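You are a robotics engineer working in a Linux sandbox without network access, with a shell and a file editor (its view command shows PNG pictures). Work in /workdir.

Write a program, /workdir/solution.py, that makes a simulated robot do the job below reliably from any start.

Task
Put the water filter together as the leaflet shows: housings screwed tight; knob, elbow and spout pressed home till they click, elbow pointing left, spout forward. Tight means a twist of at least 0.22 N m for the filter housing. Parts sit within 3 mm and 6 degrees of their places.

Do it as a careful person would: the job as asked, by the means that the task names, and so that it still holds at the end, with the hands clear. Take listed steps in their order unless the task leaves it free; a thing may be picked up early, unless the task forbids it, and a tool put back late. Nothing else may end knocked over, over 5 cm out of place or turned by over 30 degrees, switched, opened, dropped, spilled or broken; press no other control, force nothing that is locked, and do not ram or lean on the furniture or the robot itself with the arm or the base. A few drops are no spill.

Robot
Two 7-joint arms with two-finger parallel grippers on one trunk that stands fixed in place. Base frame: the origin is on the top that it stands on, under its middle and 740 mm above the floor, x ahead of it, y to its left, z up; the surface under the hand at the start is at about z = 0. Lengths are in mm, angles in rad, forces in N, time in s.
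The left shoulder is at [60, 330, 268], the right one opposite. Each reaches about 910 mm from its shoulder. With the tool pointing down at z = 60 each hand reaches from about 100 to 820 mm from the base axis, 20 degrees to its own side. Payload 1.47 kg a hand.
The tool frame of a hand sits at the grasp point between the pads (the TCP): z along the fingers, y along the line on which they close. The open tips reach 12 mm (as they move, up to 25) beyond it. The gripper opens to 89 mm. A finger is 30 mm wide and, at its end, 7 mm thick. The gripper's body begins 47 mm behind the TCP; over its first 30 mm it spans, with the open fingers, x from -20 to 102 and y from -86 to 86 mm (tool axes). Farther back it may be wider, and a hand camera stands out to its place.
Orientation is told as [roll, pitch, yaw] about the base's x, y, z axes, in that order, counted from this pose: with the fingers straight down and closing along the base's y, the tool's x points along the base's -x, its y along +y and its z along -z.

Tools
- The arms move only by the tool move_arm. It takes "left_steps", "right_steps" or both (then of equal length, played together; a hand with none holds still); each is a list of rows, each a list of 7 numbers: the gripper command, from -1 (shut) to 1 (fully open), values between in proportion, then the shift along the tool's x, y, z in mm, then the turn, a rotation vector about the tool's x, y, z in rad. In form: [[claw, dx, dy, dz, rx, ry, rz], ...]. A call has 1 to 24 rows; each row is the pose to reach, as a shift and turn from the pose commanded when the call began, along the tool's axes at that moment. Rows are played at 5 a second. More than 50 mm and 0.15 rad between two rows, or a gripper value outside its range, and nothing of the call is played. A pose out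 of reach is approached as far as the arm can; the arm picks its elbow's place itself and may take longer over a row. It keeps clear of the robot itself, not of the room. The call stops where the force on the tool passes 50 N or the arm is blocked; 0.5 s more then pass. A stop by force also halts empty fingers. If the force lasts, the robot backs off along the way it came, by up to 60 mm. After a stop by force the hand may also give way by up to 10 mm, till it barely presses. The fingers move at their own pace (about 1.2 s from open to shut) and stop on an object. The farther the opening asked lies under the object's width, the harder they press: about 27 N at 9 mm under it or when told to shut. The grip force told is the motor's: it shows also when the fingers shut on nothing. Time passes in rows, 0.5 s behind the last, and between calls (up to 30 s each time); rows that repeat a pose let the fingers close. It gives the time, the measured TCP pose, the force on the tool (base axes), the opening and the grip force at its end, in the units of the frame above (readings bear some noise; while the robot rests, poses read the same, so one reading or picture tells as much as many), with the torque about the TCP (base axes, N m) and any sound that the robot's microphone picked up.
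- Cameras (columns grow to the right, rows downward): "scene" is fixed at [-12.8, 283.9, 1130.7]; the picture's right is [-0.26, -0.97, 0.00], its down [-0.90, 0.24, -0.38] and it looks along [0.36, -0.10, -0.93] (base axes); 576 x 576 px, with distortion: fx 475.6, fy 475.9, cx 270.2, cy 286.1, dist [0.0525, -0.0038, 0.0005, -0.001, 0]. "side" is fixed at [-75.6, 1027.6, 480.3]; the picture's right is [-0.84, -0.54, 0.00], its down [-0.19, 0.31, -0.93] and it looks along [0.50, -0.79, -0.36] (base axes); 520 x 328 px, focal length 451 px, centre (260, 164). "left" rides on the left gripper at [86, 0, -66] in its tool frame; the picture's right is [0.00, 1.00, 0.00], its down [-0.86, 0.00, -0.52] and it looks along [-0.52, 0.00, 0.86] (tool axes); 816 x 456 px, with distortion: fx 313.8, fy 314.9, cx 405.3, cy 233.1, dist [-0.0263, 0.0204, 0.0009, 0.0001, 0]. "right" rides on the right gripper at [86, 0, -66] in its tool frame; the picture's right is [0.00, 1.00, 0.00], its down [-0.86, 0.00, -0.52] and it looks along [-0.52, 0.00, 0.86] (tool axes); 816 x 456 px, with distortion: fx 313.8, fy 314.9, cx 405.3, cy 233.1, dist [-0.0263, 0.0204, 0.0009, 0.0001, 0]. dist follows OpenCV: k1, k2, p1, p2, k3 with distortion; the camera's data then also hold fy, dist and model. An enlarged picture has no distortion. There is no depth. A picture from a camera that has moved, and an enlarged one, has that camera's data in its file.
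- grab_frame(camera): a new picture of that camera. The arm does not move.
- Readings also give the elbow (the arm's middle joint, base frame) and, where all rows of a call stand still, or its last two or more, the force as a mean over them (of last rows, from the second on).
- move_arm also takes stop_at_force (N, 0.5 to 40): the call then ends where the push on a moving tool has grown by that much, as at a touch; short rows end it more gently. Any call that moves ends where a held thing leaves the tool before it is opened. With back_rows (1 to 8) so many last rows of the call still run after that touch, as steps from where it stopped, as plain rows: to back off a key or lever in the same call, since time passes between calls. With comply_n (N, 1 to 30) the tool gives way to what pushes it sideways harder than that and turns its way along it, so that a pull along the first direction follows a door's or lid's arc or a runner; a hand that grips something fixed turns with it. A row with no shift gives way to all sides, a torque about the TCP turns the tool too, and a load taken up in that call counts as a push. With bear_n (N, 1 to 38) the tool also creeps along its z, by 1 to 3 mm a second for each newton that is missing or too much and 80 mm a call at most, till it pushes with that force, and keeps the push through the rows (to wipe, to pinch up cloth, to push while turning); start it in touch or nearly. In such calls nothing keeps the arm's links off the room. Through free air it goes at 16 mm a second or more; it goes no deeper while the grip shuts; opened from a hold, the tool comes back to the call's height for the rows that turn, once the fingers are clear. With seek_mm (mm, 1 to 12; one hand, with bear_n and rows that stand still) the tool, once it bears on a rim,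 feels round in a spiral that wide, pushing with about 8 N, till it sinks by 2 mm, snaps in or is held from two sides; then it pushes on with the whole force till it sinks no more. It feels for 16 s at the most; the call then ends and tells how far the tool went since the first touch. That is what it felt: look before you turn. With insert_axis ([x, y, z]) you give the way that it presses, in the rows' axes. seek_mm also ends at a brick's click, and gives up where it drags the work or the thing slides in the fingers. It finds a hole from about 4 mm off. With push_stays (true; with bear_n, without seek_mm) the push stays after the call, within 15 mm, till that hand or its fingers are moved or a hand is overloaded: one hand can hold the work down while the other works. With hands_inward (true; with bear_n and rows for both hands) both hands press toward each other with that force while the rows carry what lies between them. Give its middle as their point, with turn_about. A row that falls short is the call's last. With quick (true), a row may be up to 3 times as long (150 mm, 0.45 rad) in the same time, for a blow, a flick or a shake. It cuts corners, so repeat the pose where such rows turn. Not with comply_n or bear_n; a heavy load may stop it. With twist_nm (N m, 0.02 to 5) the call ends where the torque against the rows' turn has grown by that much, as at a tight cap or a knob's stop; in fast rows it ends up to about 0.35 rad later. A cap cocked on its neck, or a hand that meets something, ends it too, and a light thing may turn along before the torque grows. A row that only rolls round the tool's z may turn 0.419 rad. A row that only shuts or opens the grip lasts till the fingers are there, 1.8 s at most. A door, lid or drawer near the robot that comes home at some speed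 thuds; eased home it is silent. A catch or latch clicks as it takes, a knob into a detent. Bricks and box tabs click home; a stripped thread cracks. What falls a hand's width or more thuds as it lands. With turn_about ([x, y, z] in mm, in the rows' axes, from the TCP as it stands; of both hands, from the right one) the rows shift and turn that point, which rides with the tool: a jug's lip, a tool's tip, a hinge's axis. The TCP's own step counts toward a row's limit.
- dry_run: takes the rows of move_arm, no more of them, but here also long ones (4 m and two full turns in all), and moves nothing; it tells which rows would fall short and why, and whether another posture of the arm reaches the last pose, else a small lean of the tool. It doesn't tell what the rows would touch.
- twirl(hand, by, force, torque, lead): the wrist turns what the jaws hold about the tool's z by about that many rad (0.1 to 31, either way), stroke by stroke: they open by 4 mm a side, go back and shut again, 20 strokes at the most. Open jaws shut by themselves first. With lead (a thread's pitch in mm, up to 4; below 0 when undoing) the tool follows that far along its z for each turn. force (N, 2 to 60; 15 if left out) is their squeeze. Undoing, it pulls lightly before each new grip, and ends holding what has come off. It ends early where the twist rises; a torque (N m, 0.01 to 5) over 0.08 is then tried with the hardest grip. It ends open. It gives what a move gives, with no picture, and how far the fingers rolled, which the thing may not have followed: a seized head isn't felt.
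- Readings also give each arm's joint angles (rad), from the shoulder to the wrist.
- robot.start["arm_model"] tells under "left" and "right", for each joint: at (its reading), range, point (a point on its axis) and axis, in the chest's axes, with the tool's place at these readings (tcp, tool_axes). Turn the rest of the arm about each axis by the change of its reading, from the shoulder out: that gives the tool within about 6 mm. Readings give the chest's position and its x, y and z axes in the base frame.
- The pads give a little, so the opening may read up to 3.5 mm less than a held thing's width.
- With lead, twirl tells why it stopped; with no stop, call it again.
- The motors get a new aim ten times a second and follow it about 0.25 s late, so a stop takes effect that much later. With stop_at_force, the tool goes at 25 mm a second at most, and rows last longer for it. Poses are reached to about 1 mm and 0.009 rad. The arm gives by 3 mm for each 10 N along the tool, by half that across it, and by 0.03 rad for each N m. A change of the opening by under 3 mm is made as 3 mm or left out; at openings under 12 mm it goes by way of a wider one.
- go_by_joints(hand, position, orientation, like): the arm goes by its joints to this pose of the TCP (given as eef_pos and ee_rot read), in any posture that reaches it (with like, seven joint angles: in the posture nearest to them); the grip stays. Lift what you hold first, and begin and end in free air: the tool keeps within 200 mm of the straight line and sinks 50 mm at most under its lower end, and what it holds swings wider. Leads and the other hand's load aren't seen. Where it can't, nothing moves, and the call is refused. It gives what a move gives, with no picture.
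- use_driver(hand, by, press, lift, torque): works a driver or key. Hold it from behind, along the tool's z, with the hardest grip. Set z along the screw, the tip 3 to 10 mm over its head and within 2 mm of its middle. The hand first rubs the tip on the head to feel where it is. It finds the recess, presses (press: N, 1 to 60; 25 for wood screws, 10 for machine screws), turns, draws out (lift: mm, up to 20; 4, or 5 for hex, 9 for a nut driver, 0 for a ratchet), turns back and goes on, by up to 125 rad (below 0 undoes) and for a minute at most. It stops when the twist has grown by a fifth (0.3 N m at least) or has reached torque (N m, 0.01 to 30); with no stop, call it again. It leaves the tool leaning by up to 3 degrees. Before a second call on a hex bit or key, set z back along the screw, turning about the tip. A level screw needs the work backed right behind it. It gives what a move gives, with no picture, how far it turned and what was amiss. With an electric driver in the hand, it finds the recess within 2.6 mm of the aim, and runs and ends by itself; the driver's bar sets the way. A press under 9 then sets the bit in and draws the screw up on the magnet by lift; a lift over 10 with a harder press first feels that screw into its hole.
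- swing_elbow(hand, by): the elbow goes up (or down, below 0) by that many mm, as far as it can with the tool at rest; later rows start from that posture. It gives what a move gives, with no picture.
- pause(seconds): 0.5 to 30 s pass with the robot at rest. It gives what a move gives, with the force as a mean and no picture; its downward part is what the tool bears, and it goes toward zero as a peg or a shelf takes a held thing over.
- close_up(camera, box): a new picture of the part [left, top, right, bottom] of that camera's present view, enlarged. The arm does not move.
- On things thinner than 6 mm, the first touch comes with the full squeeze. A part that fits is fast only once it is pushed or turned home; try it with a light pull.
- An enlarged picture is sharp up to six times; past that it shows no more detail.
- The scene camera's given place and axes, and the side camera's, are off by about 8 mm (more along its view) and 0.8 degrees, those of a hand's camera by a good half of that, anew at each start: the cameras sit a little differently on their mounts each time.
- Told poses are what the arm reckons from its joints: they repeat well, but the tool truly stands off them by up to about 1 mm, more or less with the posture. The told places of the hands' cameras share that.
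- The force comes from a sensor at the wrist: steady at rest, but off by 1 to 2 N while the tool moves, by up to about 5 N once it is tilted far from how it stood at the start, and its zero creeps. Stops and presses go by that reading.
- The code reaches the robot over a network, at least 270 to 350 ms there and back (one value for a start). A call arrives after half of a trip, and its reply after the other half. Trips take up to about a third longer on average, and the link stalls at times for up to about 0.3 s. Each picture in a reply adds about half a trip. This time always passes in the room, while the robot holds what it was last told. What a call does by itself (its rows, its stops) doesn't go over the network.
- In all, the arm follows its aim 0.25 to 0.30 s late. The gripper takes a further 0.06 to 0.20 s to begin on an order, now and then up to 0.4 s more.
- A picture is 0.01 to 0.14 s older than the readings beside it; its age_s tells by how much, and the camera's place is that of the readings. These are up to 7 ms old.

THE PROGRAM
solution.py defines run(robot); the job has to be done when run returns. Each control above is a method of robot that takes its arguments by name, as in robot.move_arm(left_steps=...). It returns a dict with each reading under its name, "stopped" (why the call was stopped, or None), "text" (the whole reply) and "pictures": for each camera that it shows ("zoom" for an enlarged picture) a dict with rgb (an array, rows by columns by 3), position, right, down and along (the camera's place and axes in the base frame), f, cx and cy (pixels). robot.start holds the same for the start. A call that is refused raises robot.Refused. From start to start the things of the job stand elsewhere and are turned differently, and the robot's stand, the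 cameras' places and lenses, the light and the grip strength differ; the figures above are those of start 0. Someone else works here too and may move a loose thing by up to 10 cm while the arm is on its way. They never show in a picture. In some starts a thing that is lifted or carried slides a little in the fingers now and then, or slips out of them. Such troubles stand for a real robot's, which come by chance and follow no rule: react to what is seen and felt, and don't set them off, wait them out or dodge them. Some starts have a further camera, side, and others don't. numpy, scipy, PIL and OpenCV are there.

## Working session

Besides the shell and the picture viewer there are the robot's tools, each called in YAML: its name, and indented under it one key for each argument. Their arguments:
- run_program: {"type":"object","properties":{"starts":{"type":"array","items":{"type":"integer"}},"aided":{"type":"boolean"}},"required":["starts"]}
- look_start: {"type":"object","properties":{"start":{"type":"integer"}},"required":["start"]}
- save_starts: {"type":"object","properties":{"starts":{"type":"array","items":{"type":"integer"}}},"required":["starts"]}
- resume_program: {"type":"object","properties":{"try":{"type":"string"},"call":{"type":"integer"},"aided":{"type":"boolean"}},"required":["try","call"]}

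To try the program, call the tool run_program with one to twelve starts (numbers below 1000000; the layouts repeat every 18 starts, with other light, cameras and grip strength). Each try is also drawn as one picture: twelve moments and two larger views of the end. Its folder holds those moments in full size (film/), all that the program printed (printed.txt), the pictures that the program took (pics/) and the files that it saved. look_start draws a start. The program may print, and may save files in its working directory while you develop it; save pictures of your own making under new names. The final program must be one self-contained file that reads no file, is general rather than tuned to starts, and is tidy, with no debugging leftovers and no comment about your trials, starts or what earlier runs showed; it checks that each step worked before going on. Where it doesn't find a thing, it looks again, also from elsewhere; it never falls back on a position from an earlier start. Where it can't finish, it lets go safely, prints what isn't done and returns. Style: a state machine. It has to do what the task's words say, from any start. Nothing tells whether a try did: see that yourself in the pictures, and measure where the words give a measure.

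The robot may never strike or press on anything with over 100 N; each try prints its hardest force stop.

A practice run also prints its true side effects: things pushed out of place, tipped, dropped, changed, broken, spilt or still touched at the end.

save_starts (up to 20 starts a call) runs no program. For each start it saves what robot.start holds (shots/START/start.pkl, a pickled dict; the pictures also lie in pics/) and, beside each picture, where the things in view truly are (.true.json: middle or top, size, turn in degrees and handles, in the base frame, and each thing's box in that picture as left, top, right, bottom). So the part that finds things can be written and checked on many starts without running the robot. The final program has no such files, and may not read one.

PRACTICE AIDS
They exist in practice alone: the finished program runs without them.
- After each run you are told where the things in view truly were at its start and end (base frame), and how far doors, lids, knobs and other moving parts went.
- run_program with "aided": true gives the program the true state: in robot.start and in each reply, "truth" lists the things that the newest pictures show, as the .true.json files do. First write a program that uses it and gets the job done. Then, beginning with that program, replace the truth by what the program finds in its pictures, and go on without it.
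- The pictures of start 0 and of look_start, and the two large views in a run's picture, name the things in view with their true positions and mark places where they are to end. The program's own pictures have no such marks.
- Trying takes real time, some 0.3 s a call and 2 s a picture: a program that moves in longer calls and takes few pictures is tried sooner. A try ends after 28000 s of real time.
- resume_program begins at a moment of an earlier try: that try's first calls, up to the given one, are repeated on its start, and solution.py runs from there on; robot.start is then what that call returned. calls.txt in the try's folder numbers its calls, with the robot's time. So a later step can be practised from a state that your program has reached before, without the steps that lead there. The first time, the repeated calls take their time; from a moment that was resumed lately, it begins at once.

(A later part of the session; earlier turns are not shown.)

run_program:
  starts: [400,404,405,407,408,411,412,413]
  aided: true

```text
start 400: the program ran to its end; ended at 2665 s after 1389 calls; force stops 0; side effects: none; picture: runs/036_start400/film.png
truly, at the start (base frame, mm): water filter base middle [431.0, -62.0, 31.0], turned -127.0 degrees; rubber seal middle [239.0, 312.0, 15.0], turned 10.0 degrees; sediment cartridge middle [455.0, 241.0, 47.0], turned 10.0 degrees; rubber seal middle [337.0, 331.0, 15.0], turned 10.0 degrees; carbon cartridge middle [269.0, 229.0, 47.0], turned -8.0 degrees; rubber seal middle [435.0, 349.0, 15.0], turned 10.0 degrees; mineral cartridge middle [357.0, 223.0, 47.0], turned 10.0 degrees; filter housing middle [232.0, -373.0, 32.0], turned -133.0 degrees; filter housing middle [340.0, -325.0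, 57.0], turned 0.0 degrees; filter housing middle [440.0, -325.0, 57.0], turned 0.0 degrees; filter spout middle [440.0, -451.0, 88.0], turned 0.0 degrees; inlet elbow middle [340.0, -428.0, 28.0], turned 90.0 degrees; flow knob middle [213.0, -432.0, 13.0], turned -166.0 degrees; cartridge tray middle [347.0, 277.0, 6.0], turned -80.0 degrees; water filter leaflet middle [640.0, 345.0, 133.0], turned -90.0 degrees; housing tray middle [340.0, -380.0, 10.0], turned -90.0 degrees
truly, at the end (base frame, mm): water filter base middle [431.0, -62.0, 31.0], turned -127.0 degrees; rubber seal middle [442.0, -70.0, 35.0], turned 118.0 degrees; sediment cartridge middle [494.0, -2.0, 89.0], turned 124.0 degrees; rubber seal middle [495.0, -2.0, 34.0], turned 61.0 degrees; carbon cartridge middle [442.0, -70.0, 89.0], turned 67.0 degrees; rubber seal middle [456.0, 263.0, 7.0], turned -86.0 degrees; mineral cartridge middle [390.0, -139.0, 89.0], turned 135.0 degrees; filter housing middle [442.0, -70.0, 89.0], turned 146.0 degrees; filter housing middle [494.0, -3.0, 89.0], turned 131.0 degrees; filter housing middle [703.0, -211.0, 27.0], turned -179.0 degrees; filter spout middle [440.0, -451.0, 88.0], turned 0.0 degrees; inlet elbow middle [340.0, -429.0, 28.0], turned 90.0 degrees; flow knob middle [249.0, -329.0, 13.0], turned -172.0 degrees; housing tray middle [340.0, -380.0, 10.0], turned -90.0 degrees
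knob#121 carry: the knob is not in the fingers
knob#147 nudge: there is no room to take the knob
knob#201 nudge: there is no room to take the knob
knob#255 nudge: there is no room to take the knob
knob#309 nudge: there is no room to take the knob
knob#309 SKIP knob
seal#325 carry: stopped (left hand): the held thing left the tool; the commanded pose is now the me
seal#487 nudge: no seal is to be seen
seal#563 nudge: no seal is to be seen
seal#637 nudge: no seal is to be seen
seal#711 nudge: no seal is to be seen
seal#785 nudge: no seal is to be seen
seal#859 nudge: no seal is to be seen
seal#859 SKIP seal
carb#913 carry: the carbon cartridge is not in the fingers
hous#1044 carry: the housing is not in the fingers
hous#1188 carry: the housing is not in the fingers
hous#1229 carry: the right arm has no clear way
hous#1315 nudge: there is no room to take the housing
hous#1382 WATCHDOG

start 404: the program ran to its end; ended at 2190 s after 1158 calls; force stops 0; side effects: none; picture: runs/036_start404/film.png
truly, at the start (base frame, mm): water filter base middle [497.0, -94.0, 31.0], turned 159.0 degrees; rubber seal middle [238.0, 329.0, 15.0], turned 8.0 degrees; sediment cartridge middle [452.0, 250.0, 47.0], turned 8.0 degrees; rubber seal middle [337.0, 344.0, 15.0], turned 8.0 degrees; carbon cartridge middle [244.0, 259.0, 47.0], turned 36.0 degrees; rubber seal middle [436.0, 358.0, 15.0], turned 8.0 degrees; mineral cartridge middle [353.0, 235.0, 47.0], turned 8.0 degrees; filter housing middle [243.0, -288.0, 57.0], turned -70.0 degrees; filter housing middle [354.0, -346.0, 57.0], turned -13.0 degrees; filter housing middle [452.0, -368.0, 57.0], turned -13.0 degrees; filter spout middle [424.0, -491.0, 88.0], turned -13.0 degrees; inlet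 elbow middle [332.0, -447.0, 28.0], turned 77.0 degrees; flow knob middle [200.0, -395.0, 13.0], turned -107.0 degrees; housing tray middle [342.0, -400.0, 10.0], turned -103.0 degrees; cartridge tray middle [345.0, 290.0, 6.0], turned -82.0 degrees; water filter leaflet middle [643.0, 334.0, 133.0], turned -90.0 degrees
truly, at the end (base frame, mm): water filter base middle [497.0, -95.0, 31.0], turned 159.0 degrees; rubber seal middle [413.0, -78.0, 34.0], turned -70.0 degrees; sediment cartridge middle [571.0, -138.0, 89.0], turned 156.0 degrees; rubber seal middle [571.0, -138.0, 34.0], turned -171.0 degrees; carbon cartridge middle [492.0, -107.0, 89.0], turned 141.0 degrees; rubber seal middle [492.0, -107.0, 35.0], turned -64.0 degrees; mineral cartridge middle [413.0, -77.0, 89.0], turned 132.0 degrees; filter housing middle [492.0, -108.0, 89.0], turned 152.0 degrees; filter housing middle [571.0, -138.0, 89.0], turned -160.0 degrees; filter housing middle [413.0, -77.0, 89.0], turned 46.0 degrees; filter spout middle [365.0, -28.0, 117.0], turned 159.0 degrees; inlet elbow middle [564.0, -252.0, 9.0], turned -152.0 degrees; flow knob middle [474.0, -35.0, 45.0], turned -21.0 degrees; checked napkin middle [130.0, -719.0, 17.0], its own corners [[77.0, -716.0, 25.0], [139.0, -807.0, 3.0], [106.0, -761.0, 32.0], [70.0, -608.0, 3.0]], 19% lying open
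seal#137 carry: the seal is not in the fingers
seal#211 carry: the seal is not in the fingers
seal#281 carry: the seal is not in the fingers
sedi#345 carry: the sediment cartridge is not in the fingers
carb#416 carry: the carbon cartridge is not in the fingers
carb#446 grip: the fingers do not get to the carbon cartridge
mine#519 carry: the mineral cartridge is not in the fingers
hous#593 carry: the housing is not in the fingers
hous#731 carry: the housing is not in the fingers
elbo#996 carry: the elbow is not in the fingers
elbo#1112 SKIP elbow

start 405: the program ran to its end; ended at 2127 s after 1109 calls; force stops 0; side effects: none; picture: runs/036_start405/film.png
truly, at the start (base frame, mm): water filter base middle [501.0, -9.0, 31.0], turned -161.0 degrees; rubber seal middle [250.0, 452.0, 15.0], turned -8.0 degrees; sediment cartridge middle [433.0, 316.0, 47.0], turned -8.0 degrees; rubber seal middle [349.0, 438.0, 15.0], turned -8.0 degrees; carbon cartridge middle [275.0, 337.0, 47.0], turned -13.0 degrees; rubber seal middle [448.0, 425.0, 15.0], turned -8.0 degrees; mineral cartridge middle [334.0, 330.0, 47.0], turned -8.0 degrees; filter housing middle [221.0, -226.0, 57.0], turned 3.0 degrees; filter housing middle [321.0, -222.0, 57.0], turned 3.0 degrees; filter housing middle [421.0, -217.0, 57.0], turned 3.0 degrees; filter spout middle [427.0, -343.0, 88.0], turned 3.0 degrees; inlet elbow middle [326.0, -325.0, 28.0], turned 93.0 degrees; flow knob middle [280.0, -325.0, 13.0], turned -7.0 degrees; housing tray middle [324.0, -277.0, 10.0], turned -87.0 degrees; cartridge tray middle [341.0, 384.0, 6.0], turned -98.0 degrees; water filter leaflet middle [640.0, 445.0, 133.0], turned -90.0 degrees
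truly, at the end (base frame, mm): water filter base middle [501.0, -9.0, 31.0], turned -161.0 degrees; rubber seal middle [425.0, -49.0, 34.0], turned 150.0 degrees; sediment cartridge middle [585.0, 5.0, 89.0], turned 53.0 degrees; rubber seal middle [585.0, 5.0, 35.0], turned -173.0 degrees; carbon cartridge middle [505.0, -22.0, 89.0], turned 125.0 degrees; rubber seal middle [505.0, -22.0, 34.0], turned 14.0 degrees; mineral cartridge middle [424.0, -49.0, 89.0], turned 18.0 degrees; filter housing middle [505.0, -22.0, 89.0], turned -139.0 degrees; filter housing middle [586.0, 5.0, 89.0], turned -107.0 degrees; filter housing middle [425.0, -49.0, 89.0], turned 169.0 degrees; filter spout middle [463.0, -354.0, 12.0], turned 29.0 degrees; inlet elbow middle [653.0, 27.0, 56.0], turned -162.0 degrees; flow knob middle [445.0, 22.0, 45.0], turned 103.0 degrees; checked napkin middle [130.0, -619.0, 17.0], its own corners [[77.0, -616.0, 25.0], [139.0, -707.0, 3.0], [106.0, -661.0, 32.0], [70.0, -508.0, 3.0]], 19% lying open
seal#141 carry: the seal is not in the fingers
sedi#289 carry: the sediment cartridge is not in the fingers
mine#395 carry: the mineral cartridge is not in the fingers
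hous#545 carry: the housing is not in the fingers
spou#945 grip: stopped in row 3 (right hand): the held thing left the tool; the commanded pose is n
spou#985 inspect: the spout is not where it was
spou#1038 inspect: the spout is not where it was
spou#1106 inspect: the spout is not where it was
spou#1106 SKIP spout
spou#1106 Not done: spout

start 407: the program ran to its end; ended at 2701 s after 1328 calls; force stops 0; side effects: wf housing2 is still touched; picture: runs/036_start407/film.png
truly, at the start (base frame, mm): water filter base middle [438.0, -257.0, 31.0], turned -24.0 degrees; rubber seal middle [155.0, 99.0, 15.0], turned 1.0 degrees; sediment cartridge middle [356.0, -9.0, 47.0], turned 1.0 degrees; rubber seal middle [255.0, 100.0, 15.0], turned 1.0 degrees; carbon cartridge middle [129.0, 32.0, 47.0], turned -106.0 degrees; rubber seal middle [355.0, 101.0, 15.0], turned 1.0 degrees; mineral cartridge middle [256.0, -10.0, 47.0], turned 1.0 degrees; filter housing middle [170.0, -582.0, 32.0], turned -28.0 degrees; filter housing middle [237.0, -508.0, 57.0], turned 8.0 degrees; filter housing middle [336.0, -494.0, 57.0], turned 8.0 degrees; filter spout middle [354.0, -619.0, 88.0], turned 8.0 degrees; inlet elbow middle [252.0, -611.0, 28.0], turned 98.0 degrees; flow knob middle [198.0, -619.0, 13.0], turned -74.0 degrees; checked napkin middle [30.0, -919.0, 17.0], its own corners [[-23.0, -916.0, 25.0], [39.0, -1007.0, 3.0], [6.0, -961.0, 32.0], [-30.0, -808.0, 3.0]], 19% lying open; water filter leaflet middle [540.0, 145.0, 133.0], turned -90.0 degrees; cartridge tray middle [256.0, 45.0, 6.0], turned -89.0 degrees
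truly, at the end (base frame, mm): water filter base middle [438.0, -257.0, 31.0], turned -24.0 degrees; rubber seal middle [584.0, -104.0, 29.0], turned -176.0 degrees; sediment cartridge middle [366.0, -210.0, 89.0], turned 168.0 degrees; rubber seal middle [444.0, -245.0, 35.0], turned 67.0 degrees; carbon cartridge middle [381.0, -107.0, 19.0], turned -65.0 degrees; rubber seal middle [365.0, -210.0, 35.0], turned -35.0 degrees; mineral cartridge middle [521.0, -278.0, 89.0], turned -74.0 degrees; filter housing middle [170.0, -582.0, 32.0], turned -28.0 degrees; filter housing middle [237.0, -508.0, 57.0], turned 8.0 degrees; filter housing middle [336.0, -494.0, 112.0], turned 8.0 degrees; filter spout middle [354.0, -619.0, 88.0], turned 8.0 degrees; inlet elbow middle [252.0, -611.0, 28.0], turned 98.0 degrees; flow knob middle [458.0, -317.0, 45.0], turned -105.0 degrees; housing tray middle [245.0, -563.0, 10.0], turned -82.0 degrees
seal#138 carry: the seal is not in the fingers
seal#205 carry: the seal is not in the fingers
seal#338 nudge: no seal is to be seen
seal#413 nudge: no seal is to be seen
seal#487 nudge: no seal is to be seen
seal#561 nudge: no seal is to be seen
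seal#635 nudge: no seal is to be seen
seal#709 nudge: no seal is to be seen
seal#709 SKIP seal
sedi#726 carry: the sediment cartridge is not in the fingers
carb#821 carry: the carbon cartridge is not in the fingers
carb#908 nudge: no carbon cartridge is to be seen
carb#982 nudge: no carbon cartridge is to be seen
carb#1056 nudge: no carbon cartridge is to be seen
carb#1130 nudge: no carbon cartridge is to be seen
carb#1204 nudge: no carbon cartridge is to be seen
carb#1204 SKIP carbon cartridge
mine#1222 carry: the mineral cartridge is not in the fingers
hous#1328 WATCHDOG

start 408: the program ran to its end; ended at 2691 s after 1392 calls; force stops 0; side effects: wf housing0 is still touched; picture: runs/036_start408/film.png
truly, at the start (base frame, mm): water filter base middle [475.0, 9.0, 31.0], turned 27.0 degrees; rubber seal middle [236.0, 399.0, 15.0], turned 3.0 degrees; sediment cartridge middle [441.0, 300.0, 47.0], turned 3.0 degrees; rubber seal middle [336.0, 404.0, 15.0], turned 3.0 degrees; carbon cartridge middle [205.0, 257.0, 47.0], turned -25.0 degrees; rubber seal middle [436.0, 409.0, 15.0], turned 3.0 degrees; mineral cartridge middle [341.0, 295.0, 47.0], turned 3.0 degrees; filter housing middle [257.0, -303.0, 32.0], turned -25.0 degrees; filter housing middle [362.0, -240.0, 57.0], turned -9.0 degrees; filter housing middle [460.0, -256.0, 57.0], turned -9.0 degrees; filter spout middle [440.0, -381.0, 88.0], turned -9.0 degrees; inlet elbow middle [345.0, -342.0, 28.0], turned 81.0 degrees; flow knob middle [129.0, -220.0, 9.0], turned 137.0 degrees; housing tray middle [353.0, -295.0, 10.0], turned -99.0 degrees; cartridge tray middle [338.0, 350.0, 6.0], turned -87.0 degrees
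truly, at the end (base frame, mm): water filter base middle [474.0, 9.0, 31.0], turned 27.0 degrees; rubber seal middle [719.0, 369.0, 6.0], turned -7.0 degrees; sediment cartridge middle [392.0, -18.0, 89.0], turned -137.0 degrees; rubber seal middle [468.0, 22.0, 35.0], turned -59.0 degrees; carbon cartridge middle [468.0, 22.0, 89.0], turned 176.0 degrees; rubber seal middle [392.0, -17.0, 34.0], turned 24.0 degrees; mineral cartridge middle [544.0, 60.0, 89.0], turned -151.0 degrees; filter housing middle [544.0, 60.0, 90.0], turned 34.0 degrees; filter housing middle [468.0, 21.0, 89.0], turned -60.0 degrees; filter housing middle [392.0, -17.0, 89.0], turned -89.0 degrees; filter spout middle [440.0, -381.0, 88.0], turned -9.0 degrees; inlet elbow middle [345.0, -342.0, 28.0], turned 81.0 degrees; flow knob middle [533.0, -14.0, 45.0], turned 43.0 degrees; cartridge tray middle [338.0, 350.0, 6.0], turned -87.0 degrees; checked napkin middle [130.0, -619.0, 17.0], its own corners [[77.0, -616.0, 25.0], [139.0, -707.0, 3.0], [106.0, -661.0, 32.0], [70.0, -508.0, 3.0]], 19% lying open; water filter leaflet middle [632.0, 469.0, 133.0], turned -92.0 degrees
knob#102 carry: the knob is not in the fingers
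seal#181 carry: the seal is not in the fingers
seal#248 carry: the seal is not in the fingers
seal#373 nudge: no seal is to be seen
seal#449 nudge: no seal is to be seen
seal#523 nudge: no seal is to be seen
seal#597 nudge: no seal is to be seen
seal#671 nudge: no seal is to be seen
seal#745 nudge: no seal is to be seen
seal#745 SKIP seal
sedi#762 carry: the sediment cartridge is not in the fingers
carb#833 carry: the carbon cartridge is not in the fingers
hous#946 approach: the housing is not where it was
hous#984 carry: the housing is not in the fingers
hous#1121 grip: stopped in row 2 (right hand): the held thing left the tool; the commanded pose is n
hous#1392 WATCHDOG

start 411: the program ran to its end; ended at 2637 s after 1384 calls; force stops 0; side effects: none; picture: runs/036_start411/film.png
truly, at the start (base frame, mm): water filter base middle [517.0, -303.0, 31.0], turned -163.0 degrees; rubber seal middle [250.0, 102.0, 15.0], turned -5.0 degrees; sediment cartridge middle [440.0, -23.0, 47.0], turned -5.0 degrees; rubber seal middle [350.0, 94.0, 15.0], turned -5.0 degrees; carbon cartridge middle [243.0, -50.0, 47.0], turned 55.0 degrees; rubber seal middle [449.0, 86.0, 15.0], turned -5.0 degrees; mineral cartridge middle [341.0, -15.0, 47.0], turned -5.0 degrees; filter housing middle [261.0, -612.0, 32.0], turned -29.0 degrees; filter housing middle [354.0, -501.0, 57.0], turned -2.0 degrees; filter housing middle [454.0, -505.0, 57.0], turned -2.0 degrees; filter spout middle [450.0, -631.0, 88.0], turned -2.0 degrees; inlet elbow middle [351.0, -605.0, 28.0], turned 88.0 degrees; flow knob middle [101.0, -609.0, 9.0], turned -12.0 degrees; cartridge tray middle [345.0, 39.0, 6.0], turned -95.0 degrees; water filter leaflet middle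 [640.0, 145.0, 133.0], turned -90.0 degrees; housing tray middle [352.0, -556.0, 10.0], turned -92.0 degrees
truly, at the end (base frame, mm): water filter base middle [518.0, -304.0, 31.0], turned -163.0 degrees; rubber seal middle [522.0, -318.0, 34.0], turned -66.0 degrees; sediment cartridge middle [603.0, -292.0, 89.0], turned -46.0 degrees; rubber seal middle [603.0, -292.0, 35.0], turned -40.0 degrees; carbon cartridge middle [522.0, -317.0, 89.0], turned -109.0 degrees; rubber seal middle [441.0, -341.0, 35.0], turned -82.0 degrees; mineral cartridge middle [440.0, -341.0, 89.0], turned -11.0 degrees; filter housing middle [440.0, -342.0, 89.0], turned -85.0 degrees; filter housing middle [603.0, -292.0, 89.0], turned 99.0 degrees; filter housing middle [522.0, -317.0, 89.0], turned 80.0 degrees; filter spout middle [383.0, -315.0, 24.0], turned 174.0 degrees; inlet elbow middle [483.0, -506.0, 25.0], turned -89.0 degrees; flow knob middle [463.0, -271.0, 45.0], turned 100.0 degrees; housing tray middle [352.0, -556.0, 10.0], turned -92.0 degrees
knob#97 carry: the knob is not in the fingers
seal#170 carry: the seal is not in the fingers
seal#278 grip: the seal is not in the fingers
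seal#322 carry: the seal is not in the fingers
carb#431 carry: the carbon cartridge is not in the fingers
mine#503 carry: the mineral cartridge is not in the fingers
hous#585 carry: the housing is not in the fingers
hous#818 carry: the housing is not in the fingers
elbo#959 carry: the elbow is not in the fingers
elbo#985 nudge: the elbow is not where it was
elbo#1036 inspect: the elbow is not where it was
elbo#1111 nudge: no elbow is to be seen
elbo#1185 nudge: no elbow is to be seen
elbo#1259 nudge: no elbow is to be seen
elbo#1259 SKIP elbow
spou#1275 carry: the spout is not in the fingers
spou#1299 nudge: there is no room to take the spout
spou#1384 inspect: the spout is not where it was
spou#1384 WATCHDOG

start 412: the program ran to its end; ended at 2169 s after 1178 calls; force stops 0; side effects: none; picture: runs/036_start412/film.png
truly, at the start (base frame, mm): water filter base middle [475.0, -44.0, 31.0], turned -173.0 degrees; rubber seal middle [242.0, 410.0, 15.0], turned 4.0 degrees; sediment cartridge middle [449.0, 315.0, 47.0], turned 4.0 degrees; rubber seal middle [342.0, 417.0, 15.0], turned 4.0 degrees; carbon cartridge middle [292.0, 352.0, 47.0], turned 100.0 degrees; rubber seal middle [441.0, 424.0, 15.0], turned 4.0 degrees; mineral cartridge middle [350.0, 308.0, 47.0], turned 4.0 degrees; filter housing middle [276.0, -257.0, 32.0], turned -10.0 degrees; filter housing middle [340.0, -225.0, 57.0], turned 0.0 degrees; filter housing middle [440.0, -225.0, 57.0], turned 0.0 degrees; filter spout middle [440.0, -351.0, 88.0], turned 0.0 degrees; inlet elbow middle [340.0, -328.0, 28.0], turned 90.0 degrees; flow knob middle [152.0, -256.0, 9.0], turned 34.0 degrees; housing tray middle [340.0, -280.0, 10.0], turned -90.0 degrees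; cartridge tray middle [346.0, 362.0, 6.0], turned -86.0 degrees
truly, at the end (base frame, mm): water filter base middle [476.0, -43.0, 31.0], turned -173.0 degrees; rubber seal middle [478.0, -57.0, 35.0], turned -109.0 degrees; sediment cartridge middle [562.0, -48.0, 89.0], turned 71.0 degrees; rubber seal middle [393.0, -67.0, 35.0], turned -72.0 degrees; carbon cartridge middle [477.0, -57.0, 89.0], turned 96.0 degrees; rubber seal middle [562.0, -47.0, 35.0], turned -92.0 degrees; mineral cartridge middle [393.0, -66.0, 89.0], turned 100.0 degrees; filter housing middle [477.0, -57.0, 89.0], turned 23.0 degrees; filter housing middle [562.0, -48.0, 89.0], turned -16.0 degrees; filter housing middle [393.0, -67.0, 89.0], turned -81.0 degrees; filter spout middle [333.0, -46.0, 117.0], turned 176.0 degrees; inlet elbow middle [600.0, -199.0, 9.0], turned 180.0 degrees; flow knob middle [428.0, -1.0, 45.0], turned 74.0 degrees; checked napkin middle [130.0, -619.0, 17.0], its own corners [[77.0, -616.0, 25.0], [139.0, -707.0, 3.0], [106.0, -661.0, 32.0], [70.0, -508.0, 3.0]], 19% lying open
knob#100 carry: the knob is not in the fingers
seal#183 carry: the seal is not in the fingers
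seal#252 carry: the seal is not in the fingers
seal#316 carry: the seal is not in the fingers
carb#419 carry: the carbon cartridge is not in the fingers
hous#534 carry: the housing is not in the fingers
hous#823 carry: the housing is not in the fingers
elbo#958 carry: the elbow is not in the fingers
elbo#1095 SKIP elbow
spou#1111 carry: the spout is not in the fingers

start 413: the program ran to its end; ended at 2611 s after 1356 calls; force stops 0; side effects: none; picture: runs/036_start413/film.png
truly, at the start (base frame, mm): water filter base middle [507.0, -19.0, 31.0], turned -165.0 degrees; rubber seal middle [241.0, 417.0, 15.0], turned 7.0 degrees; sediment cartridge middle [452.0, 332.0, 47.0], turned 7.0 degrees; rubber seal middle [340.0, 429.0, 15.0], turned 7.0 degrees; carbon cartridge middle [265.0, 286.0, 47.0], turned 19.0 degrees; rubber seal middle [439.0, 441.0, 15.0], turned 7.0 degrees; mineral cartridge middle [353.0, 320.0, 47.0], turned 7.0 degrees; filter housing middle [256.0, -223.0, 32.0], turned -102.0 degrees; filter housing middle [339.0, -229.0, 57.0], turned 2.0 degrees; filter housing middle [439.0, -227.0, 57.0], turned 2.0 degrees; filter spout middle [442.0, -353.0, 88.0], turned 1.0 degrees; inlet elbow middle [342.0, -333.0, 28.0], turned 92.0 degrees; flow knob middle [210.0, -286.0, 13.0], turned -166.0 degrees; housing tray middle [341.0, -284.0, 10.0], turned -88.0 degrees; cartridge tray middle [347.0, 374.0, 6.0], turned -83.0 degrees; water filter leaflet middle [642.0, 445.0, 133.0], turned -90.0 degrees
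truly, at the end (base frame, mm): water filter base middle [509.0, -19.0, 31.0], turned -165.0 degrees; rubber seal middle [431.0, -53.0, 34.0], turned 102.0 degrees; sediment cartridge middle [594.0, -11.0, 89.0], turned -35.0 degrees; rubber seal middle [594.0, -10.0, 34.0], turned 178.0 degrees; carbon cartridge middle [513.0, -33.0, 89.0], turned -146.0 degrees; rubber seal middle [513.0, -32.0, 35.0], turned -95.0 degrees; mineral cartridge middle [430.0, -54.0, 89.0], turned 113.0 degrees; filter housing middle [513.0, -32.0, 89.0], turned -173.0 degrees; filter housing middle [595.0, -10.0, 89.0], turned 36.0 degrees; filter housing middle [430.0, -54.0, 89.0], turned -168.0 degrees; filter spout middle [389.0, -130.0, 46.0], turned -166.0 degrees; inlet elbow middle [663.0, 8.0, 56.0], turned -166.0 degrees; flow knob middle [456.0, 16.0, 45.0], turned 97.0 degrees; housing tray middle [341.0, -284.0, 10.0], turned -88.0 degrees
knob#103 carry: the knob is not in the fingers
knob#137 approach: the knob is not where it was
seal#259 carry: the seal is not in the fingers
seal#334 carry: the seal is not in the fingers
sedi#442 carry: the sediment cartridge is not in the fingers
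hous#618 carry: the housing is not in the fingers
spou#1074 carry: the spout is not in the fingers
spou#1139 inspect: the spout is not where it was
spou#1206 carry: stopped (left hand): the held thing left the tool; the commanded pose is now the me
spou#1302 inspect: the spout is not where it was
spou#1354 inspect: the spout is not where it was
spou#1354 WATCHDOG
```

```bash
cd /workdir/dev; wc -l p*.py; cat b.sh lg.sh k.sh; ls ../runs | tail -20; cat util.py
```

```text
    70 p1_geom.py
   119 p2_outline.py
   286 p3_view.py
   108 p4_solids.py
    62 p5_hand.py
   172 p6_things.py
   209 p7_room.py
   234 p8_arm.py
   135 p9_plan.py
   872 pa_job.py
  2267 total
#!/bin/bash
# build solution.py ; "b.sh final" leaves the debug wrapper out
cd /workdir/dev
if [ "$1" = final ]; then cat $(LC_ALL=C ls p[0-9a-z]_*.py) > ../solution.py; else cat $(LC_ALL=C ls p[0-9a-z]_*.py) dbg.py $@ > ../solution.py; fi
python3 -m py_compile ../solution.py && wc -l ../solution.py; rm -rf ../__pycache__
#!/bin/bash
# condensed log: lg.sh run [from-regex]
sed -n "/${2:-.}/,\$p" /workdir/runs/$1/log.txt | sed -E 's/ +/ /g; s/stopped in row ([0-9]+) \([a-z]+ hand\): the force on the tool changed.*muc/TOUCH\1/; s/move_arm //; s/\[ /[/g; s/stop_at_force/saf/' | cut -c1-170
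#!/bin/bash
# run an offline test with all final pieces
export OMP_NUM_THREADS=1 OPENBLAS_NUM_THREADS=1; ulimit -v 2500000
cd /workdir/dev; t=$1; shift; cat $(LC_ALL=C ls p[0-9a-z]_*.py) util.py $t > /tmp/k_$$.py; timeout 500 python3 -u /tmp/k_$$.py "$@"; rm /tmp/k_$$.py
034_start363
034_start364
034_start365
034_start366
034_start367
034_start370
034_start371
034_start373
034_start374
035_start364
035_start365
035_start370
036_start400
036_start404
036_start405
036_start407
036_start408
036_start411
036_start412
036_start413
import pickle,glob,json,sys,os,time
np.set_printoptions(precision=2,suppress=True,linewidth=170)
CA_=Rotation.from_matrix(np.array([[0,1,0],[-.8562,0,-.5167],[-.5167,0,.8562]]).T).as_matrix()
def mount_(m): return frame([86.5,0,-66.8],CA_)@frame(m[:3],Rotation.from_rotvec(m[3:]).as_matrix())
MR=np.array([-0.71,-0.6,-6.1,-5.8e-3,-.85e-3,2.44e-3]); ML=np.array([-4.4,3.7,3.0,4.6e-3,-6e-3,-.7e-3])
def oldview(f,m):
    d=pickle.load(open(f,'rb')); v=View(d['pic'],frame(*d['pose'])@mount_(m)); v.d=d; return v
def overlay(v,items,scale=1):
    im=np.ascontiguousarray(cv2.resize(v.rgb,None,fx=scale,fy=scale)[:,:,::-1])
    for shape,pose in items:
        for e in edges_of(shape,pose,[v],np.eye(3)):
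            off,con=e.nearest(1.)
            for p,o,c,s in zip(e.pixels,off,con,e.scale):
                cv2.circle(im,tuple(int(x) for x in ((p+.5)*scale-.5)*16),16,(0,255,0) if c>.5 and abs(o)<max(1.1,.5*s) else (0,0,255),-1,cv2.LINE_AA,4)
    return im
def sheet(ims,cols,w,out='/workdir/pics/a.png'):
    ims=[cv2.resize(i,(w,int(i.shape[0]*w/i.shape[1])),interpolation=cv2.INTER_AREA) for i in ims]
    H=max(i.shape[0] for i in ims); ims=[cv2.copyMakeBorder(i,0,H-i.shape[0],0,0,0) for i in ims]
    while len(ims)%cols: ims.append(ims[0]*0)
    cv2.imwrite(out,np.vstack([np.hstack(ims[i:i+cols]) for i in range(0,len(ims),cols)]))
RUNS={int(f.split('start')[1].split('/')[0]):f for f in sorted(glob.glob('/workdir/runs/01[56]_start*/survey.pkl'))}
def truth(s):
    th={}
    for f in sorted(glob.glob(f'/workdir/shots/{s%18}/pics/*.true.json')):
        for t in json.load(open(f))['things']:
            if 'size' in t: th[(t['name'],tuple(t['centre']))]=t
    return list(th.values())
def mview(d,pose):
    v=View(dict(d),pose); v.d=d; return v
def residuals(shape,pose,views,reach=1.,names=None):
    for i,(c,f) in enumerate(shape):
        E=edges_of([(c,f)],pose,views,np.eye(3))
        if not E: print(i,c,'none'); continue
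        o,k=(np.concatenate(x) for x in zip(*[(lambda r:(r[0]/e.scale,r[1]))(e.nearest(reach)) for e in E]))
        g=k>.5
        print(i,c,len(o),'found %.2f'%g.mean(),'off %.2f +- %.2f'%(np.median(o[g]),1.48*np.median(abs(o[g]-np.median(o[g])))) if g.any() else '')
def survey(s):
    M=pickle.load(open('/workdir/dev/mounts.pkl','rb')); V=[]
    for d in pickle.load(open(RUNS[s],'rb')):
        if d['zoom']: continue
        v=mview(d,d['pose']@M[s,d['hand']]); v.covers=[Solids(moved(d['pose'],finger_solids(d['opening'])))]; V.append(v)
    return V
def view9(f,h='right'):
    M=pickle.load(open('/workdir/dev/mounts.pkl','rb')); d=pickle.load(open(f,'rb')); v=View(d['pic'],frame(*d['pose'])@M[9,h]); v.d=d; v.tool=frame(*d['pose'])
    v.covers=[Solids(moved(v.tool,finger_solids(d.get('opening') or 89)))]; return v
def pp(r): return '%s rot %s sup %.2f n %d'%(r.pose[:3,3],np.degrees(Rotation.from_matrix(r.pose[:3,:3]).as_euler('xyz')),r.support,r.count)
def tune(make,par,jobs,steps=(1.,.5,.25),sig=.2):
    def score(p,refit=True):
        sh=make(*p); s=0
        for j in jobs:
            r=fit(sh,j[1],j[2],[j[0]],grain=.35)
            E=edges_of(sh,r.pose,[j[0]],np.eye(3)); o,k=(np.concatenate(x) for x in zip(*[(lambda r:(r[0]/e.scale,r[1]))(e.nearest(1.)) for e in E]))
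            s+=np.mean(np.clip(k,0,1)*np.exp(-(o/sig)**2))
        return s/len(jobs)
    par=list(par); best=score(par)
    for st in steps:
        for i in range(len(par)):
            for sg in (1,-1):
                while True:
                    q=list(par); q[i]+=sg*st; s=score(q)
                    if s>best+1e-3: best,par=s,q
                    else: break
    print(par,best); return par
class Fake: Refused=KeyError
def ck(run,name):
    import io,zlib
    src=open('/workdir/dev/dbg.py').read(); exec(src[src.index('def _names'):src.index('import types')],globals())
    u=_U(io.BytesIO(zlib.decompress(open(glob.glob(f'/workdir/runs/{run}/ck/{name}*')[0],'rb').read()))); u.robot=Fake()
    return u.load()[0]
def views_of(f):
    V=[]
    for d in pickle.load(open(f,'rb')) if isinstance(f,str) else f:
        if 'jpg' in d: d['rgb']=cv2.imdecode(d['jpg'],1)
        v=View(d,d['pose'])
        for c in d['covers']: s=Solids.__new__(Solids); s.__dict__.update(c); v.covers.append(s)
        V.append(v)
    return V
def fitdata(run,n):
    d=pickle.load(open(f'/workdir/runs/{run}/ck/f{n:03d}.pk','rb')); d['views']=views_of(d['views']); return d
from scipy.optimize import least_squares
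def fits(run):
    st=None;out=[]
    for l in open(f'/workdir/runs/{run}/log.txt'):
        if l.startswith('['): w=l.split(); st=(w[3],w[4],w[5] if len(w)>5 else '',int(w[0][1:]))
        m=re.match(r'\s+fit (\d+) (\w+) m(\S+)',l)
        if m: out.append((int(m[1]),m[2],float(m[3]),*st))
    return out
def tune2(make,par,jobs,steps=(1.,.5,.25),sig=.35,names=None):
    def one(sh,j):
        E=edges_of(sh,j[1],j[0],np.eye(3))
        if not E: return 0
        o,k=(np.concatenate(x) for x in zip(*[(lambda r:(r[0]/e.scale,r[1]))(e.nearest(1.)) for e in E]))
        return np.mean(np.clip(k,0,1)*np.exp(-(o/sig)**2))
    def refit(sh):
        for j in jobs: j[1]=fit(sh,j[3],j[2],j[0],grain=.35).pose
    def score(p): sh=make(*p); return np.mean([one(sh,j) for j in jobs])
    par=list(par); jobs=[[*j,j[1]] for j in jobs]
    for st in steps:
        refit(make(*par)); best=score(par); print(np.round(par,2),'%.3f'%best)
        for i in range(len(par)):
            for sg in (1,-1):
                while True:
                    q=list(par); q[i]+=sg*st; s=score(q)
                    if s>best+5e-4: best,par=s,q
                    else: break
    refit(make(*par)); print(np.round(par,2),'%.3f'%score(par)); sh=make(*par)
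    R=[fit(sh,j[1],(4,4,5,.03,.03,.0),j[0]) for j in jobs]
    print(' merit',[round(r.merit,2) for r in R]); print(' dz',[round(r.pose[2,3]-j[3][2,3],1) for r,j in zip(R,jobs)])
    return par
def jobs_for(word,z_of,runs=('023_start0','023_start5'),states=('APPROACH','VERIFY')):
    J=[]
    for run in runs:
        F=fits(run)
        for i,f in enumerate(F):
            if f[5]==word and f[3] in states and f[1]=='find_again' and f[2]>.25 and (i+1==len(F) or F[i+1][6]!=f[6]):
                d=fitdata(run,f[0]); P=d['pose'].copy(); z=z_of(P)
                if z is None: continue
                if P[2,2]>.9: P=raised(levelled(P),z)
                else:
                    mid=apply(P,(0,0,52)); P=frame((*mid[:2],z))@turn(Z,np.arctan2(P[1,2],P[0,2]))@turn(Y,np.pi/2)@frame((0,0,-52))
                J.append([d['views'],P,(8,8,.6,.004,.004,.03*(P[2,2]<.9))])
    return J
```

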